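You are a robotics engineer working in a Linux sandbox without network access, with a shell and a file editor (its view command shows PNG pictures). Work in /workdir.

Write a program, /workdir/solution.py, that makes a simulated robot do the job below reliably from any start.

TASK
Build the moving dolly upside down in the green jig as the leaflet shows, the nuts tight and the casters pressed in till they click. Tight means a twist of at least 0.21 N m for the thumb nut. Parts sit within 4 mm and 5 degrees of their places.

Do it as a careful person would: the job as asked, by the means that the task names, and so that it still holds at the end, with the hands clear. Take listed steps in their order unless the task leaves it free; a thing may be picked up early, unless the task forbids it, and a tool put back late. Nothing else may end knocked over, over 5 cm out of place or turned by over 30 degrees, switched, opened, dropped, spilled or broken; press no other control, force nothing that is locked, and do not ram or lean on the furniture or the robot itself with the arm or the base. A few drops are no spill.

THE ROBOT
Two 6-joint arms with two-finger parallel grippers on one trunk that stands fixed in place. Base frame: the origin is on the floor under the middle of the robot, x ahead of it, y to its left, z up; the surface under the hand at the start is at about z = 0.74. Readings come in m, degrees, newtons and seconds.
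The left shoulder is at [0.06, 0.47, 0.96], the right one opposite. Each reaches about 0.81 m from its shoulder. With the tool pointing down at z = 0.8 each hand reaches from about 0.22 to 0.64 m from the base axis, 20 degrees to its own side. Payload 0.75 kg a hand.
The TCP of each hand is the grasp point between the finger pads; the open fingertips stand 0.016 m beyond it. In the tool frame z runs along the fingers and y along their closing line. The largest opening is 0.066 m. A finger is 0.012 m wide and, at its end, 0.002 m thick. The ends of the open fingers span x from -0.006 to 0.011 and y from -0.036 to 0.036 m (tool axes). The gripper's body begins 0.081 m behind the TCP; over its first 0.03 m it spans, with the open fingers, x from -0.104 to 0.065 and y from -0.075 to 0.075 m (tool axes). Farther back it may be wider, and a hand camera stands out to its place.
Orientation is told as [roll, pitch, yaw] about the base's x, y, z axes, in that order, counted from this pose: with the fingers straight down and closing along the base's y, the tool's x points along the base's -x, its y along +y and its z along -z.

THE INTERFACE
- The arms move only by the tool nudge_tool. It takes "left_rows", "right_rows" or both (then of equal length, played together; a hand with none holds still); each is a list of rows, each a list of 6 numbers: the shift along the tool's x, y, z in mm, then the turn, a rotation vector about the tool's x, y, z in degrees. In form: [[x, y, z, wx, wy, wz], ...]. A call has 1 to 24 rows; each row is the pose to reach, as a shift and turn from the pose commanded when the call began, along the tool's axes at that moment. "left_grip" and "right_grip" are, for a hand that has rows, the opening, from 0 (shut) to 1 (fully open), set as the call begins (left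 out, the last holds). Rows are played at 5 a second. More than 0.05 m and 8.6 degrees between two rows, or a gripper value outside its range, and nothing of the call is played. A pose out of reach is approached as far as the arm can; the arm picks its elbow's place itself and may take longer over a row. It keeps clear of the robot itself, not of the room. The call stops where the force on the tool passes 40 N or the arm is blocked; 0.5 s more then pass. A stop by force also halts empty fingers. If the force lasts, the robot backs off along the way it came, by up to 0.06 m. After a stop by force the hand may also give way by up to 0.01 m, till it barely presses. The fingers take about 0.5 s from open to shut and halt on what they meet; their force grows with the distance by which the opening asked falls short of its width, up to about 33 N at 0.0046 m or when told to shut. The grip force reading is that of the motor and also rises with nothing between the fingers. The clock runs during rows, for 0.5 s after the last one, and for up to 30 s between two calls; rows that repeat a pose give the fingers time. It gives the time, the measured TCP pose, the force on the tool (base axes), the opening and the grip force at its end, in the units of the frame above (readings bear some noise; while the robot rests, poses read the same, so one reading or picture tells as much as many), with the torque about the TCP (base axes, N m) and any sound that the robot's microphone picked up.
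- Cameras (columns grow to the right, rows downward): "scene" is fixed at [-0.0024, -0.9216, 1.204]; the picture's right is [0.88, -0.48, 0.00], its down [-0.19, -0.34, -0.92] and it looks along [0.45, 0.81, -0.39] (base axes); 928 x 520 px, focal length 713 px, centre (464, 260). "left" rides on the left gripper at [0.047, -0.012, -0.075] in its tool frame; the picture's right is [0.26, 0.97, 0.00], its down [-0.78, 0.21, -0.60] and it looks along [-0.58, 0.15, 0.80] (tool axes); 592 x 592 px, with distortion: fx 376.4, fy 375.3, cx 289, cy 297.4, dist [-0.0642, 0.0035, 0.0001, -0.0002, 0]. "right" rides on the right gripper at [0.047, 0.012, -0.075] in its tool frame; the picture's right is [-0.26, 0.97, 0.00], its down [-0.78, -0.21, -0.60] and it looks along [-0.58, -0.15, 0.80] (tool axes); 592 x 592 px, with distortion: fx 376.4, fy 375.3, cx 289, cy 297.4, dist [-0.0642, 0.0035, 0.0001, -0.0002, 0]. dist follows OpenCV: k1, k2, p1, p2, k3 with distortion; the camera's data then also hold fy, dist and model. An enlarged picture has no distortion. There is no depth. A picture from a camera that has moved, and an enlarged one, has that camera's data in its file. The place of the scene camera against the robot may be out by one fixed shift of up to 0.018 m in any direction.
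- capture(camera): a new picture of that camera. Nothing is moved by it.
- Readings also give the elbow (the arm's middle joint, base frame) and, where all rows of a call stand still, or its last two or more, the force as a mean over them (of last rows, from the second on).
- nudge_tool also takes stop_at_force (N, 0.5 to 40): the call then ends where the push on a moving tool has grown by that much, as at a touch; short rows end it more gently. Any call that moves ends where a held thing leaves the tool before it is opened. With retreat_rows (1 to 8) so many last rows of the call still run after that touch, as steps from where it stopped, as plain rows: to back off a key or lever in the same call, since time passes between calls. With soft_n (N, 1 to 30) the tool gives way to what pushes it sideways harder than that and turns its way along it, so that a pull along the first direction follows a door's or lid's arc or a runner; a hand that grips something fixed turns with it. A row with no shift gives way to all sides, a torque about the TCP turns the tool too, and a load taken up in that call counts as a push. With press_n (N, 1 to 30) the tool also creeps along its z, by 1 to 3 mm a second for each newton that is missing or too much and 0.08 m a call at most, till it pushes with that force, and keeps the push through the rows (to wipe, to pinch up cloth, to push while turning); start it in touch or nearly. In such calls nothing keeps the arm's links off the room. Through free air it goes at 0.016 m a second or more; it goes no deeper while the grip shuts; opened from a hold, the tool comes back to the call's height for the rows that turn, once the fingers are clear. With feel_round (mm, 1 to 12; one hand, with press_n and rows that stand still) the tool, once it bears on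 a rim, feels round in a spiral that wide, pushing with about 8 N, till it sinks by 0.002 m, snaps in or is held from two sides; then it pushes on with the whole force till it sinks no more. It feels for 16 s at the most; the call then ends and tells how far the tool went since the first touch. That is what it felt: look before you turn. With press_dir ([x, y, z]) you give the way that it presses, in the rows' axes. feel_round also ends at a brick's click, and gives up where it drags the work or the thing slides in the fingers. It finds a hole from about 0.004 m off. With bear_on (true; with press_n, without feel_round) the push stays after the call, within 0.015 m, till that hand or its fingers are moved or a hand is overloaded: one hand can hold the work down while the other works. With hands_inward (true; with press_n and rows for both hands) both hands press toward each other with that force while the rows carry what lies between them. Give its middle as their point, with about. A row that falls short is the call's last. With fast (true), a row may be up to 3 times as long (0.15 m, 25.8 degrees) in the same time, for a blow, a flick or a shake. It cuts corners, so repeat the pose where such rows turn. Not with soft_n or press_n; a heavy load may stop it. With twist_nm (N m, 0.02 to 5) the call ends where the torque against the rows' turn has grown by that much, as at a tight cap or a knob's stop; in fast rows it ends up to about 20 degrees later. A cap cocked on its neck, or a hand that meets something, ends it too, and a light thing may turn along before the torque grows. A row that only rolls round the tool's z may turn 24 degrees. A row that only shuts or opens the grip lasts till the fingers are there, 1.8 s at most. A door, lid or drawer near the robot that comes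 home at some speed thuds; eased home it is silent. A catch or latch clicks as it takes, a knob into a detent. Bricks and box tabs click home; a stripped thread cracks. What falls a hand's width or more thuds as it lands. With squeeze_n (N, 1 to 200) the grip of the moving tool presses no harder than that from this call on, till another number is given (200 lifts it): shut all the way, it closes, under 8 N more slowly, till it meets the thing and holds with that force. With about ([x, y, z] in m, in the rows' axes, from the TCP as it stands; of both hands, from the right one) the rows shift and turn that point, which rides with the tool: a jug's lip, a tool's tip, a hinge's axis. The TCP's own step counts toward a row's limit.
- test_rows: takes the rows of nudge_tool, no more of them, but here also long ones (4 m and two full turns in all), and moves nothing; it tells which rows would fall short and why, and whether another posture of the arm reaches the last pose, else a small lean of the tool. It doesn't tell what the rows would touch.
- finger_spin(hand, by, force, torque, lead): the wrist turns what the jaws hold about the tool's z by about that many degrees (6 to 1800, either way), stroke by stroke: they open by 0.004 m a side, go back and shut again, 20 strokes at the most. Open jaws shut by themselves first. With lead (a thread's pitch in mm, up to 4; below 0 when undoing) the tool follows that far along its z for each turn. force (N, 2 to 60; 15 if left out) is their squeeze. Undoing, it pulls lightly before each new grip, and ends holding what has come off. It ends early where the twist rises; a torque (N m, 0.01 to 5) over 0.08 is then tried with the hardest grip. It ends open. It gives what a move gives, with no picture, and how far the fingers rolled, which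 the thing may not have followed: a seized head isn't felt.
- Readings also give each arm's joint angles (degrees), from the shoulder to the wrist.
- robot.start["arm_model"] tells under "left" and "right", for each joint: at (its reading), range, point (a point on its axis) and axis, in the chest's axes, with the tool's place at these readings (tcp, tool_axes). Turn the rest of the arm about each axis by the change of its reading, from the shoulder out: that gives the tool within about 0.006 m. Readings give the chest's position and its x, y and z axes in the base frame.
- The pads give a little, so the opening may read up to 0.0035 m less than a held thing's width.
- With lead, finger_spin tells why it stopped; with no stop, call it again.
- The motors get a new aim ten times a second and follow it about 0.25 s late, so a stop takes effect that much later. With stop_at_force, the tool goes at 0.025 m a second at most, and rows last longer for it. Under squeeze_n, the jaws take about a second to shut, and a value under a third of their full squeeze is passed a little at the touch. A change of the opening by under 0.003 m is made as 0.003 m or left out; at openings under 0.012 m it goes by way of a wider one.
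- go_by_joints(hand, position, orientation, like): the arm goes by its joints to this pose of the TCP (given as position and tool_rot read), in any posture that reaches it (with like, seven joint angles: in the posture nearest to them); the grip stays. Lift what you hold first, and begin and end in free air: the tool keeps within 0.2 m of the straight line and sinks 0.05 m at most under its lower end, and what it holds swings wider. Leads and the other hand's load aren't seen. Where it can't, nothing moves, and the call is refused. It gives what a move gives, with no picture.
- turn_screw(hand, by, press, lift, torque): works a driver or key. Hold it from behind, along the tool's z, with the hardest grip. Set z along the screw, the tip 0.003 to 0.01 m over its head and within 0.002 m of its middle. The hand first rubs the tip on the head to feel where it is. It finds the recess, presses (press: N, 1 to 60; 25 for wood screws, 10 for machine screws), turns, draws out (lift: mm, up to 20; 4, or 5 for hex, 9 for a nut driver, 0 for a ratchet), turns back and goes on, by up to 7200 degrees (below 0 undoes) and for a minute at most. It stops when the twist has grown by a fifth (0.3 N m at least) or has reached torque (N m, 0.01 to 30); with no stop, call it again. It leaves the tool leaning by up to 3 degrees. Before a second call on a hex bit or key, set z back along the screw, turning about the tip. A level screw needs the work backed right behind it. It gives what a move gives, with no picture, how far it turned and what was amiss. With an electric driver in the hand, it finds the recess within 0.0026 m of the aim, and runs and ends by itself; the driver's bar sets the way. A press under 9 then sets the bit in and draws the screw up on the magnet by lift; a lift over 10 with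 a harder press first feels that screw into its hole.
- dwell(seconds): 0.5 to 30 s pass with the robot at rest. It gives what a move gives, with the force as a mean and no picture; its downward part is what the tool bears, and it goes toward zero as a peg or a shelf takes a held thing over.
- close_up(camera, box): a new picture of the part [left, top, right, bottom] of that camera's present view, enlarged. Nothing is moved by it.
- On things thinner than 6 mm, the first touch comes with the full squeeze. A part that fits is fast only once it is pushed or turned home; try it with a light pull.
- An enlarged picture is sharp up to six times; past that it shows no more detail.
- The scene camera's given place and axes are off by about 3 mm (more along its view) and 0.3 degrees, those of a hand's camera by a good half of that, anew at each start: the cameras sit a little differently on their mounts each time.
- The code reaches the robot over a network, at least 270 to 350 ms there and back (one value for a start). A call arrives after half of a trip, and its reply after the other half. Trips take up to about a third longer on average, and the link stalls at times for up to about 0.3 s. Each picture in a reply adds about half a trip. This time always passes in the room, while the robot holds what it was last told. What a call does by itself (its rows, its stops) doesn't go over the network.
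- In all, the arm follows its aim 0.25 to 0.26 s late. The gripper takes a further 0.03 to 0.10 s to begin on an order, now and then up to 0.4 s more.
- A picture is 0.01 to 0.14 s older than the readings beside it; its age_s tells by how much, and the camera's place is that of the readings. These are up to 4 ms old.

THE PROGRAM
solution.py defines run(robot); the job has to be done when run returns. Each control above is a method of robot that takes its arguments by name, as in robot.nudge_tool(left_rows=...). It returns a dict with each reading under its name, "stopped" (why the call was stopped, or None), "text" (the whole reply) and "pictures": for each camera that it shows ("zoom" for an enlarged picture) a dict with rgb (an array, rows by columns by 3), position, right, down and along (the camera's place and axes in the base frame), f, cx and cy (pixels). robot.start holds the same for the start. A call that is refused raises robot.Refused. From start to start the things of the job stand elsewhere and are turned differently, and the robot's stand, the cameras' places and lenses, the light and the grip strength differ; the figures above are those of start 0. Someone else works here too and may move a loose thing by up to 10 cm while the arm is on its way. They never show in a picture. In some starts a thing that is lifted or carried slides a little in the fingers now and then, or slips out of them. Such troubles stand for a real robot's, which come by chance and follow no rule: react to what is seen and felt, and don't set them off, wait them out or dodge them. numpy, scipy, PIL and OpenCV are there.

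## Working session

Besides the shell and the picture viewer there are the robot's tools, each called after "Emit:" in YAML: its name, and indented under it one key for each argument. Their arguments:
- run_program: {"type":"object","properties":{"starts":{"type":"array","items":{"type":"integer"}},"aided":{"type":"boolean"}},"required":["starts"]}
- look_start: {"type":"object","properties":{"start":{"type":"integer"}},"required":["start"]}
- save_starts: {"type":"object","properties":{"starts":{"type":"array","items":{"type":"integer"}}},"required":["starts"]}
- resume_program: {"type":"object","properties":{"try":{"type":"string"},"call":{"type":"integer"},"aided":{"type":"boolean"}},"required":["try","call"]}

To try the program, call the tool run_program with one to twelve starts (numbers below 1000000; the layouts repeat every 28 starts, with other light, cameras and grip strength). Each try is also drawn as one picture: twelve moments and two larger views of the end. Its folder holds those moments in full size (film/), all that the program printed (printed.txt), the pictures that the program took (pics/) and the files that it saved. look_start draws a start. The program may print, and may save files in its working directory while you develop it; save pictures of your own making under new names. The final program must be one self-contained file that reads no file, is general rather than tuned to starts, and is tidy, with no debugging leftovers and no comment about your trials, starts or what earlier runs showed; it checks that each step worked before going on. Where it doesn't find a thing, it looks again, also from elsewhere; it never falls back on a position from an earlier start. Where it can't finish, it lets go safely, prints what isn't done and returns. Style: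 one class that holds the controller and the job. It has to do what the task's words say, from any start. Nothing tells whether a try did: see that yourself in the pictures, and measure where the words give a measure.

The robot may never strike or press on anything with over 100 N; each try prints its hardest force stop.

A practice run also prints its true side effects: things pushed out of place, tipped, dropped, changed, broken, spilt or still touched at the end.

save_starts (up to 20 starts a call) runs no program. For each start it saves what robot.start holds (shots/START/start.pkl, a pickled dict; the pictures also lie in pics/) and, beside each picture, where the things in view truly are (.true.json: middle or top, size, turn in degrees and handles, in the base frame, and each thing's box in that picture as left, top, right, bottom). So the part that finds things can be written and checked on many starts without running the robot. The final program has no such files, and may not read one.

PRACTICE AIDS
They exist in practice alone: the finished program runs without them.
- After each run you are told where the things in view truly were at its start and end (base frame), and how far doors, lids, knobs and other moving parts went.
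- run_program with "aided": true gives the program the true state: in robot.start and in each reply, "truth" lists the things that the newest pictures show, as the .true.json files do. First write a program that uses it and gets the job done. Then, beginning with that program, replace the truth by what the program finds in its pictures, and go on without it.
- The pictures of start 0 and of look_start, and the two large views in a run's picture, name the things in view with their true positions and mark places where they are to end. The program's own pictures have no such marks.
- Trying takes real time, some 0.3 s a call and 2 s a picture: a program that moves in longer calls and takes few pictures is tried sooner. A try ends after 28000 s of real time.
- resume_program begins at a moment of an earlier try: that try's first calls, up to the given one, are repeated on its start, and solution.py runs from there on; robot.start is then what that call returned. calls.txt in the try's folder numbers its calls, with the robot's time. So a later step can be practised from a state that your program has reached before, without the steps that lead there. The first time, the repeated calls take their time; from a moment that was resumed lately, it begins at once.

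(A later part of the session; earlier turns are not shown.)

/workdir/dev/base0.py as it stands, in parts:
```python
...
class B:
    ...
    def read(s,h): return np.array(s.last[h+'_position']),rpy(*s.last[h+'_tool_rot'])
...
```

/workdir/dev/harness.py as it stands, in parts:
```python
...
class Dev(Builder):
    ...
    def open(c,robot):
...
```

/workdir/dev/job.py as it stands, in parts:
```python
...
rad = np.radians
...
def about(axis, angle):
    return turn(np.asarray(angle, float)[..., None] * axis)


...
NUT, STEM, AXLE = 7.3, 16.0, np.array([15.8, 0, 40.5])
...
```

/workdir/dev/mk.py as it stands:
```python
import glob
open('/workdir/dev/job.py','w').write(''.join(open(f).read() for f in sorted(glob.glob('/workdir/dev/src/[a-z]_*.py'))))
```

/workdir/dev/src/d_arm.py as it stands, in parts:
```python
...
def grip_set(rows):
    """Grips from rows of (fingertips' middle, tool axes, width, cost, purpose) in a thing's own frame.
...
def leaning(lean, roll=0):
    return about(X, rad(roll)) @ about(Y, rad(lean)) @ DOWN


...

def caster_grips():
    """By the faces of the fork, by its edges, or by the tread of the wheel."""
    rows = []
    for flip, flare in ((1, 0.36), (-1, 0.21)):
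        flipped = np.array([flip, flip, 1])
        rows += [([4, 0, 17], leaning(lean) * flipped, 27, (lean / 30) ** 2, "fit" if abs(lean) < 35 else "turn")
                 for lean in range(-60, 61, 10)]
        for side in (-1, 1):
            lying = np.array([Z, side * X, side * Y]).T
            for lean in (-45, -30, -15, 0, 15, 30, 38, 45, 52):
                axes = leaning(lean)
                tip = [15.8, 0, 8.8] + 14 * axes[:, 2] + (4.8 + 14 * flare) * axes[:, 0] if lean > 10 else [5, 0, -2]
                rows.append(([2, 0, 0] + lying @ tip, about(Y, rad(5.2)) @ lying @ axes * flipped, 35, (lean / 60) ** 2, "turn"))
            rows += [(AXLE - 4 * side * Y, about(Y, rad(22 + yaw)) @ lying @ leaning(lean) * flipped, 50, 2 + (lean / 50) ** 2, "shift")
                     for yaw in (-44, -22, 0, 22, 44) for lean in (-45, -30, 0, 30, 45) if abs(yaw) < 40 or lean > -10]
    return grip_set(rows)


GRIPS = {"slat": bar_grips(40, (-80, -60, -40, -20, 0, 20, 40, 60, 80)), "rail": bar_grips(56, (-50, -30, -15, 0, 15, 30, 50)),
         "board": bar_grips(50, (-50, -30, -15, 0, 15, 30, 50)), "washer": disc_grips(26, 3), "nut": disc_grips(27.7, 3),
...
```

```bash
cd /workdir; W=170 dev/lg 026_start1 'stroke|step|NUT|sweep|back' | sed -n 1,75p
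```

```text
315 624s sweep 0 [-156. -472.]
321 638s NUT <-78.0 -99.3 68.9 | -0.5 -0.2 72.3> in tool <0.9 0.8 11.6 | 179.7 0.1 -48.4> 40.30
323 644s stroke 0 20 None 0.09 [6.4, 5.4, -1.6] [0.23, 0.13, 0.09] 26.00 [-0.33  1.38 -1.18]
325 650s back [ 1.52 -0.07  0.17]
326 650s NUT <-77.8 -99.3 67.8 | -0.3 -0.0 74.6> in tool <-1.2 -1.1 11.2 | 179.8 0.2 -51.0> 41.80
328 656s stroke 1 20 None 0.11 [5.7, 4.8, 0.4] [0.17, 0.27, 0.11] 25.70 [ 0.73  0.73 -1.63]
330 661s back [1.15 0.12 0.24]
331 661s NUT <-77.6 -99.5 66.3 | -0.1 -0.2 81.8> in tool <-0.5 0.7 11.9 | 179.9 0.1 -58.2> 41.80
333 668s stroke 2 20 None 0.11 [9.1, 6.5, -0.4] [-0.04, 0.25, 0.11] 25.70 [ 0.28  1.3  -0.68]
335 673s back [0.43 0.2  0.18]
336 673s NUT <-77.6 -99.5 65.2 | -0.1 0.1 89.7> in tool <0.1 -0.2 11.2 | 179.8 0.1 -65.8> 41.80
338 680s stroke 3 20 None 0.06 [7.1, 5.9, -0.1] [0.07, 0.09, 0.06] 25.70 [ 0.3   0.23 -1.62]
340 685s back [ 0.82 -0.53  0.27]
341 685s NUT <-77.6 -99.5 64.0 | -0.1 -0.3 98.5> in tool <0.4 -0.5 12.1 | -180.0 0.3 -74.9> 41.80
343 691s stroke 4 20 None 0.09 [8.0, 6.6, 0.3] [0.13, 0.34, 0.09] 25.70 [-0.36  0.12 -0.44]
345 697s back [ 0.35  0.25 -0.28]
346 697s NUT <-77.5 -99.6 63.0 | -0.3 -0.1 107.2> in tool <0.4 0.2 10.5 | 179.8 0.1 -83.1> 41.80
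348 703s stroke 5 20 None 0.14 [8.0, 6.8, -0.9] [0.01, 0.23, 0.14] 25.70 [-0.1   0.18 -2.02]
350 709s back [ 0.92 -0.62  0.02]
351 709s NUT <-77.4 -100.9 62.2 | -0.4 0.1 115.8> in tool <-0.1 -0.6 11.2 | 179.6 -0.0 -92.1> 41.80
354 716s stroke 6 20 stopped in row 16 (right hand): the torque grew by the amount asked; the commanded pose is now the measured one -0.29 [-2.7, -0.8, 0.3] [0.06, -0.24,
355 716s NUT <-77.6 -101.1 61.1 | -0.4 -0.5 116.2> in tool <-1.1 0.0 10.8 | 179.4 0.2 -22.2> 25.70
357 722s back [ 0.18 -0.3  -0.39]
358 722s NUT <-77.6 -101.2 61.3 | -0.5 -0.2 116.4> in tool <-0.2 0.7 11.0 | 179.6 0.4 -92.4> 41.80
360 725s step 0 0.28 27.60 0.52
361 727s step 1 0.21 27.60 0.49
362 728s step 2 0.27 27.30 0.53
363 729s step 3 0.03 26.70 0.01
364 729s NUT <-77.6 -99.5 61.2 | -0.6 -0.4 116.4> in tool <0.1 -0.1 10.8 | 179.3 0.5 -104.3> 26.70
365 731s step 4 0.07 26.40 0.02
366 732s step 5 0.21 26.00 0.34
367 734s step 6 0.35 25.70 0.82
368 735s step 7 0.51 26.00 1.08
369 735s NUT <-77.2 -100.1 62.3 | -0.8 -0.3 115.8> in tool <0.0 0.1 10.3 | 179.2 0.7 -114.4> 26.00
370 737s step 8 0.79 26.00 1.61
371 738s step 9 0.55 26.40 1.11
372 739s step 10 0.73 26.70 1.58
373 741s step 11 0.72 27.00 1.52
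374 741s NUT <-77.2 -100.3 62.3 | -0.7 -0.2 114.6> in tool <-1.0 0.1 10.1 | 179.5 0.4 -124.8> 27.00
375 743s step 12 0.51 27.30 1.10
376 744s step 13 0.60 27.30 1.18
377 745s step 14 0.22 27.30 0.51
378 747s step 15 0.43 27.00 1.10
379 747s NUT <-79.2 -100.2 61.6 | -0.5 -0.0 112.8> in tool <-3.9 -0.2 10.2 | 179.6 0.2 -136.2> 27.00
383 752s NUT <-77.6 -100.5 61.1 | 0.0 -0.2 113.5> in tool <-5.1 -0.6 39.5 | -179.9 0.6 -136.4> 41.80
399 781s sweep -45 [-264. -360.]
404 790s NUT <79.5 100.0 70.8 | 0.0 0.2 -108.6> in tool <3.3 -1.8 10.2 | -157.0 40.1 33.2> 42.80
406 796s stroke 0 6 None 0.00 [-8.5, -14.7, 5.0] [0.26, -0.17, 0.27] 26.00 [ 0.87 -0.78 -0.04]
408 801s back [-1.67 -0.92 -2.02]
410 807s stroke 1 6 None -0.03 [-9.7, -14.6, 3.5] [0.33, -0.18, 0.29] 25.70 [-0.07 -0.67 -1.76]
412 813s back [-1.12 -0.36 -1.7 ]
414 819s stroke 2 6 None -0.07 [-9.5, -15.7, 4.2] [0.26, -0.21, 0.17] 26.00 [ 1.03 -0.66 -1.49]
416 824s back [-0.55 -1.47 -0.65]
417 824s NUT <77.6 99.1 69.6 | -0.1 0.2 -120.6> in tool <0.8 -0.9 11.3 | -149.4 34.2 45.9> 41.80
419 831s stroke 3 6 None 0.00 [-10.0, -15.6, 5.4] [0.24, -0.19, 0.25] 25.70 [ 0.08 -0.43 -0.96]
421 837s back [-0.74 -1.11 -0.84]
423 843s stroke 4 6 None 0.05 [-11.4, -15.5, 6.5] [0.17, -0.1, 0.24] 25.70 [ 0.34 -0.71 -0.82]
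425 849s back [-0.87 -1.11 -1.02]
427 854s stroke 5 6 None -0.07 [-11.0, -17.2, 5.2] [0.22, -0.21, 0.13] 26.00 [ 0.28 -0.86 -1.37]
429 860s back [-1.11 -1.31 -1.03]
430 860s NUT <77.4 99.3 69.0 | -0.2 0.1 -104.1> in tool <0.1 -1.3 10.5 | -161.3 41.2 27.0> 41.80
432 867s stroke 6 6 None 0.01 [-8.7, -14.9, 3.4] [0.2, 0.06, 0.22] 25.70 [ 0.12 -0.76 -2.24]
434 872s back [-0.5  -1.05 -1.62]
436 878s stroke 7 6 None 0.01 [-5.3, -8.7, 3.3] [0.12, -0.08, 0.14] 26.00 [ 0.54 -0.61 -1.63]
438 883s back [-0.83 -0.77 -1.02]
440 889s stroke 8 6 None -0.06 [-8.5, -15.7, 4.0] [0.34, -0.08, 0.26] 26.00 [ 0.4  -0.91 -1.04]
442 894s back [-0.35 -1.33 -1.08]
443 894s NUT <77.6 99.2 67.9 | 0.1 0.2 -85.4> in tool <0.4 -0.7 10.9 | -178.7 44.6 1.6> 41.80
445 901s stroke 9 6 None -0.04 [-10.9, -16.3, 4.8] [0.22, -0.21, 0.16] 26.00 [ 0.13 -0.71 -1.59]
447 907s back [-1.14 -0.7  -1.12]
449 913s stroke 10 6 None 0.01 [-10.2, -15.9, 4.5] [0.18, -0.21, 0.19] 26.00 [ 0.12 -0.73 -1.39]
451 919s back [-0.81 -0.65 -0.63]
453 924s stroke 11 6 None 0.06 [-2.2, -3.7, 3.7] [0.06, -0.01, 0.15] 26.00 [ 0.8  -0.64 -0.95]
455 930s back [ 0.07 -0.19 -1.09]
456 930s NUT <77.8 99.4 66.8 | -0.1 0.5 -104.0> in tool <1.1 -0.4 10.3 | -161.6 41.1 26.5> 41.80
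```

```bash
cd /workdir; W=190 dev/lg 026_start1 'stroke|step|NUT|sweep|>>' | sed -n '70,175p' | grep -vE 'stroke [0-9]+ 6 None' | sed -E 's/the commanded pose is now the measured one//' | cut -c1-175
```

```text
508 1074s NUT <77.5 99.2 63.0 | -0.0 0.0 -102.0> in tool <1.2 -0.9 10.6 | -163.1 42.0 24.3> 41.80
510 1080s   >> nudge_tool stopped in row 9 (right hand): the torque grew by the amount asked; 
511 1081s stroke 24 6 stopped in row 9 (right hand): the torque grew by the amount asked;  -0.11 [-1.4, -1.3, -0.2] [0.01, -0.14, -0.26] 25.70 [-0.3
512 1081s NUT <77.1 99.2 63.3 | 0.2 -0.1 -105.0> in tool <0.7 0.1 11.2 | 158.0 40.4 -31.3> 25.70
516 1088s   >> nudge_tool stopped in row 3 (right hand): the torque grew by the amount asked; 
517 1089s stroke 25 6 stopped in row 3 (right hand): the torque grew by the amount asked;  -0.25 [-16.1, -10.9, 2.8] [0.08, 0.14, -0.21] 26.00 [ 0.4
518 1089s NUT <77.4 99.5 63.1 | 0.1 -0.1 -107.9> in tool <-1.3 0.3 12.8 | -162.9 41.9 24.6> 26.00
522 1095s   >> nudge_tool stopped in row 3 (right hand): the torque grew by the amount asked; 
523 1096s stroke 26 6 stopped in row 3 (right hand): the torque grew by the amount asked;  -0.16 [-15.1, -9.1, 1.9] [0.06, 0.16, -0.07] 26.40 [ 0.61
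524 1096s NUT <77.7 99.1 62.9 | 0.2 -0.3 -109.3> in tool <0.2 0.2 11.6 | -161.5 42.1 26.3> 26.00
527 1100s NUT <79.4 102.5 61.1 | -0.0 0.1 -109.8> in tool <0.8 -3.1 11.1 | -156.3 39.5 34.1> 41.80
529 1103s   >> nudge_tool stopped in row 3 (right hand): the torque grew by the amount asked; 
530 1104s stroke 27 6 stopped in row 3 (right hand): the torque grew by the amount asked;  -0.08 [-12.0, -9.1, 1.5] [0.05, 0.06, -0.05] 26.70 [ 0.16
531 1104s NUT <76.9 98.2 64.1 | 0.3 0.1 -110.5> in tool <-0.9 0.3 12.6 | -167.3 43.2 18.5> 26.70
534 1108s NUT <77.5 99.0 63.0 | 0.2 0.0 -110.6> in tool <0.2 -2.0 11.8 | -155.7 39.1 34.8> 41.50
536 1111s step 0 0.31 25.70 0.20
537 1113s step 1 0.40 26.00 0.35
538 1114s step 2 0.44 26.40 0.73
539 1116s step 3 0.26 26.40 0.73
540 1116s NUT <77.4 98.2 63.2 | 0.2 -0.1 -111.6> in tool <-1.0 0.2 12.7 | -165.1 43.1 21.3> 26.40
541 1117s step 4 0.39 26.70 1.10
542 1119s step 5 0.42 26.70 1.30
543 1120s step 6 0.33 27.00 0.66
544 1122s step 7 0.27 26.70 1.36
545 1122s NUT <78.8 99.1 61.2 | -0.0 -0.0 -111.2> in tool <-2.7 0.4 14.3 | -176.3 44.6 5.3> 26.70
549 1127s NUT <79.1 99.2 61.3 | -0.1 0.2 -111.1> in tool <12.2 -1.4 32.6 | -176.0 43.8 5.1> 41.80
565 1158s sweep 0 [-140. -456.]
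570 1168s NUT <-78.1 100.3 68.3 | -0.2 -0.1 0.8> in tool <0.8 1.1 11.1 | 179.9 -0.0 39.6> 42.50
572 1175s stroke 0 20 None 0.15 [12.8, 18.3, 2.0] [-0.15, 0.14, 0.15] 27.90 [ 0.88  0.47 -1.45]
575 1180s NUT <-78.2 100.2 67.0 | 0.7 0.4 7.5> in tool <2.4 0.1 5.7 | -179.2 0.3 32.6> 41.80
577 1186s stroke 1 20 None 0.14 [13.1, 18.5, -0.3] [-0.08, 0.2, 0.14] 27.60 [ 0.89 -2.86 -6.65]
580 1192s NUT <-78.0 99.5 66.2 | 0.4 0.1 15.3> in tool <2.3 1.2 5.7 | -179.5 0.7 24.6> 41.50
582 1198s stroke 2 20 None 0.15 [13.2, 18.5, -0.4] [-0.08, 0.21, 0.15] 27.60 [ 0.94 -2.65 -6.84]
585 1204s NUT <-78.2 99.0 65.4 | 0.1 -0.1 21.9> in tool <2.0 1.0 5.8 | -179.5 0.8 17.8> 42.50
587 1210s stroke 3 20 None 0.14 [12.8, 16.6, 0.2] [-0.03, 0.21, 0.14] 27.30 [ 0.85 -2.39 -6.55]
590 1216s NUT <-78.2 99.1 64.0 | 0.1 -0.0 28.8> in tool <1.2 0.1 5.5 | -180.0 0.5 11.3> 42.20
592 1222s stroke 4 20 None 0.15 [13.1, 17.8, -0.6] [-0.04, 0.23, 0.15] 27.00 [ 1.09 -1.97 -6.94]
595 1227s NUT <-78.3 98.9 63.0 | 0.1 -0.1 35.0> in tool <1.6 1.1 5.8 | -179.9 0.5 4.9> 41.80
597 1234s stroke 5 20 None 0.14 [7.6, 9.2, -0.1] [-0.04, 0.19, 0.14] 25.70 [ 0.71 -2.37 -6.39]
600 1240s NUT <-78.5 99.5 61.9 | 0.0 0.1 34.8> in tool <2.8 0.8 5.9 | -179.9 0.4 5.2> 41.80
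603 1257s   >> nudge_tool stopped in row 18 (right hand): the torque grew by the amount asked; 
604 1258s stroke 6 7.50 stopped in row 18 (right hand): the torque grew by the amount asked;  -0.11 [-9.3, -13.1, -0.1] [0.22, -0.12, -0.11] 26.40 [
605 1258s NUT <-78.2 100.7 61.7 | 0.6 0.2 26.0> in tool <0.8 0.1 6.6 | -179.5 0.2 71.2> 26.40
608 1264s NUT <-78.2 100.2 60.7 | -0.0 -0.1 26.0> in tool <1.5 -0.4 6.7 | 180.0 0.8 14.0> 42.20
610 1268s step 0 0.40 27.90 0.61
611 1269s step 1 0.40 27.90 0.88
612 1271s step 2 0.36 27.90 1.03
613 1272s step 3 0.24 27.60 0.61
614 1272s NUT <-78.2 100.1 60.8 | 0.1 -0.1 24.7> in tool <1.2 0.0 6.6 | -179.7 0.5 3.8> 27.60
615 1274s step 4 0.19 27.30 0.42
616 1275s step 5 0.17 27.00 0.44
617 1276s step 6 0.10 26.70 0.42
618 1278s step 7 0.09 26.40 0.17
619 1278s NUT <-78.2 99.9 61.1 | 0.5 -0.4 25.2> in tool <0.9 -0.1 6.5 | -179.5 0.5 -9.3> 26.40
623 1283s NUT <-78.2 100.5 61.2 | 0.4 -0.3 25.0> in tool <0.6 -0.7 29.7 | -179.0 0.9 -9.2> 42.20
654 1334s sweep 0 [-168. -484.]
659 1341s NUT <77.3 -100.5 69.5 | 0.2 -0.1 -0.0> in tool <-0.8 0.4 10.0 | -180.0 0.3 12.2> 43.10
661 1347s stroke 0 20 None 0.13 [12.9, 6.7, 0.4] [-0.04, 0.06, 0.13] 26.00 [-0.19  1.11 -2.93]
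664 1353s NUT <78.9 -100.4 70.9 | -1.6 -1.4 12.8> in tool <2.3 2.3 5.6 | 178.3 1.6 -0.8> 41.80
666 1359s stroke 1 20 None 0.09 [12.6, 6.6, 0.5] [0.17, 0.11, 0.09] 25.70 [-1.74 -0.62 -6.57]
669 1365s NUT <77.8 -100.0 67.4 | 0.2 -0.7 23.2> in tool <1.5 0.9 9.9 | 179.9 0.8 -11.5> 41.80
671 1372s stroke 2 20 None 0.21 [12.8, 7.1, 3.4] [-0.16, 0.27, 0.21] 25.70 [-1.77 -0.54 -2.55]
674 1377s NUT <76.9 -100.3 66.3 | 0.2 -0.4 32.8> in tool <1.1 1.8 7.1 | -179.9 0.7 -20.8> 41.80
676 1384s stroke 3 20 None 0.15 [14.6, 7.5, 0.8] [0.02, 0.09, 0.15] 25.70 [-1.81 -0.8  -5.25]
679 1389s NUT <77.1 -100.4 65.7 | 1.6 1.5 44.5> in tool <0.8 2.7 7.4 | -178.6 -1.4 -32.4> 41.80
681 1395s stroke 4 20 None 0.13 [17.8, 8.0, 0.2] [0.07, 0.26, 0.13] 25.70 [-0.83 -0.6  -5.14]
684 1401s NUT <77.2 -100.7 64.4 | 0.1 0.5 51.4> in tool <1.1 2.9 8.8 | 180.0 -0.3 -39.3> 41.80
686 1407s stroke 5 20 None 0.17 [10.2, 5.0, -0.3] [0.04, -0.18, 0.17] 25.70 [-1.45 -0.67 -4.05]
689 1413s NUT <77.3 -100.2 62.9 | 0.1 -0.5 60.3> in tool <1.3 1.7 8.9 | 179.9 0.5 -48.3> 41.80
691 1419s   >> nudge_tool stopped in row 17 (right hand): the torque grew by the amount asked; 
692 1420s stroke 6 20 stopped in row 17 (right hand): the torque grew by the amount asked;  -0.24 [-7.2, -4.2, 0.2] [0.09, -0.19, -0.24] 26.00 [-1.0
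693 1420s NUT <78.9 -99.2 64.4 | 2.6 11.2 76.1> in tool <1.4 1.1 6.8 | -177.5 -11.2 -10.9> 25.70
696 1426s NUT <77.1 -100.7 62.1 | 5.3 8.3 85.2> in tool <-0.2 2.0 7.5 | -174.7 -8.3 -73.3> 41.80
698 1429s   >> nudge_tool stopped in row 3 (right hand): the torque grew by the amount asked; 
699 1430s stroke 7 7.50 stopped in row 3 (right hand): the torque grew by the amount asked;  -0.21 [-3.4, -1.0, -0.2] [-0.22, 0.09, -0.21] 27.00 [ 2
700 1430s NUT <77.8 -100.7 62.9 | 5.5 8.9 84.6> in tool <-2.2 0.4 6.7 | -173.9 -9.0 -79.9> 26.70
703 1434s NUT <76.6 -101.0 61.8 | 0.1 1.3 76.5> in tool <-1.5 1.1 8.4 | -179.8 -1.3 -64.6> 41.80
705 1438s   >> nudge_tool stopped in row 3 (right hand): the torque grew by the amount asked; 
706 1439s stroke 8 7.50 stopped in row 3 (right hand): the torque grew by the amount asked;  -0.14 [-0.9, 0.6, -1.0] [-0.17, 0.08, -0.14] 26.40 [ 2.
707 1439s NUT <80.0 -100.7 65.9 | -1.0 5.1 78.4> in tool <-0.1 0.8 5.5 | 179.6 -5.3 -69.3> 26.40
710 1442s NUT <77.3 -100.9 62.2 | -0.5 0.5 76.6> in tool <0.5 2.1 7.7 | 179.4 -0.5 -64.7> 42.20
712 1447s   >> nudge_tool stopped in row 8 (right hand): the held thing left the tool; 
```

```bash
cd /workdir; cp -r dev/src dev/src_bak1; cat dev/det2.py; python3 - <<'E'
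import re
p='dev/src/d_arm.py'; s=open(p).read()
a=s.index('def caster_grips'); b=s.index('GRIPS = {')
s=s[:a]+'''def caster_grips():
    """By the faces of the fork, by its edges, or by the tread of the wheel."""
    rows = []
    for flip, flare in ((1, 0.36), (-1, 0.21)):
        flipped = np.array([flip, flip, 1])
        rows += [([4, 0, 17], leaning(lean) * flipped, 27, (lean / 30) ** 2 + (flip < 0), "fit" if abs(lean) < 35 else "turn")
                 for lean in range(-60, 61, 10)]
        for side in (-1, 1):
            lying = np.array([Z, side * X, side * Y]).T
            for lean in (-45, -30, -15, 0, 15, 30, 38, 45, 52):
                axes = leaning(lean)
                tip = [15.8, 0, 8.8] + 14 * axes[:, 2] + (4.8 + 14 * flare) * axes[:, 0] if lean > 10 else [6 - lean / 12, 0, -2]
                rows.append(([1.3, 0, 0] + lying @ tip, about(Y, rad(5.2)) @ lying @ axes * flipped, 35, (lean / 60) ** 2, "turn"))
            rows += [(AXLE - 4 * side * Y, about(Y, rad(22 + yaw)) @ lying @ leaning(lean) * flipped, 50, 2 + (lean / 50) ** 2, "shift")
                     for yaw in (-44, -22, 0, 22, 44) for lean in (-45, -30, 0, 30, 45) if yaw + lean > -40 and (yaw < 40 or lean > -10)]
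    return grip_set(rows)


'''+s[b:]
open(p,'w').write(s)
E
python3 dev/mk.py; cd dev; time python3 det2.py 011_start0 011_start6 011_start8 011_start10 2>&1 | cut -c1-170 | tail -60
```

```text
import sys; sys.path.insert(0,'/workdir/dev')
from harness import *
NAMES={'board':'long board','rail':'carpeted rail','slat':'middle slat','nut':'thumb nut'}
MID={'board':[0,0,9],'rail':[0,0,27],'slat':[0,0,19],'caster':[3.5,0,16]}
for run in sys.argv[1:]:
    n=int(run.split('start')[1]); V=run_views(run)[:(99 if run[:3]=="011" else 28)]
    if n==0: V=V[:15]+V[27:]
    t0=time.process_time(); T=truth(n)
    things=[SimpleNamespace(kind='jig',form=JIG,frame=np.eye(4))]
    f=find_leaflet(V); things.append(SimpleNamespace(kind='leaflet',form=FORMS['leaflet'],frame=f.frame)); print(run,'leaflet',fmt(f.frame),fmt(f.quality))
    for v in V: v.backdrop=silhouette(v,[carry(f.frame,FORMS["leaflet"].corners)],0)
    area=table_top(V); area=cv2.dilate(np.uint8(area),np.ones((7,7),np.uint8))>0; area&=relief(things[1:])[::3,::3,0]<=0
    for kind,count in (('board',2),('rack',1),('rail',2),('slat',1),('holder',1),('caster',4),('nut',4),('washer',4)):
        F=sightings(kind,V,area,(0,),things,count); out=[]
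        for k,f in enumerate(F):
            if f.score<=0: continue
            p=spot(f.frame,MID.get(kind,[0,0,0])); d=min([norm(p-t.p) for t in T if t.name==NAMES.get(kind,kind)]+[99])
            out.append('%s%.2f:%s'%('| '*(k==count),f.score,'%.0f'%d if d<20 else '@%d,%d'%tuple(p[:2])))
            if k<count: things.append(SimpleNamespace(kind=kind,form=FORMS[kind],frame=f.frame))
        print(' ',kind,*out[:count+1],end='\n' if kind in('holder','washer') else ';')
    print('  cpu %.1f'%(time.process_time()-t0)); pickle.dump([(t.kind,t.frame) for t in things],open(f'runs/{run}/things.pkl','wb'))
011_start0 leaflet <230.1 60.3 0.2 | -1.3 0.0 -8.0> 0.40
  board 0.76:1 0.75:1;  rack 0.76:@5,-320;  rail 0.70:0 0.67:1 | 0.47:@61,206;  slat 0.69:1;  holder 0.55:@4,-416
  caster 0.70:1 0.66:@125,-181 0.64:1 0.45:1 | 0.22:@341,266;  nut 0.76:1 0.75:0 0.71:1 0.18:@-197,99 | 0.17:@-216,350;  washer 0.79:1 0.79:1 0.79:1 0.75:1
  cpu 20.8
Traceback (most recent call last):
  File "/workdir/dev/det2.py", line 21, in <module>
    print('  cpu %.1f'%(time.process_time()-t0)); pickle.dump([(t.kind,t.frame) for t in things],open(f'runs/{run}/things.pkl','wb'))
                                                                                                 ~~~~^^^^^^^^^^^^^^^^^^^^^^^^^^^^^^^
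FileNotFoundError: [Errno 2] No such file or directory: 'runs/011_start0/things.pkl'
real	0m23.317s
user	0m22.793s
sys	0m0.293s
```

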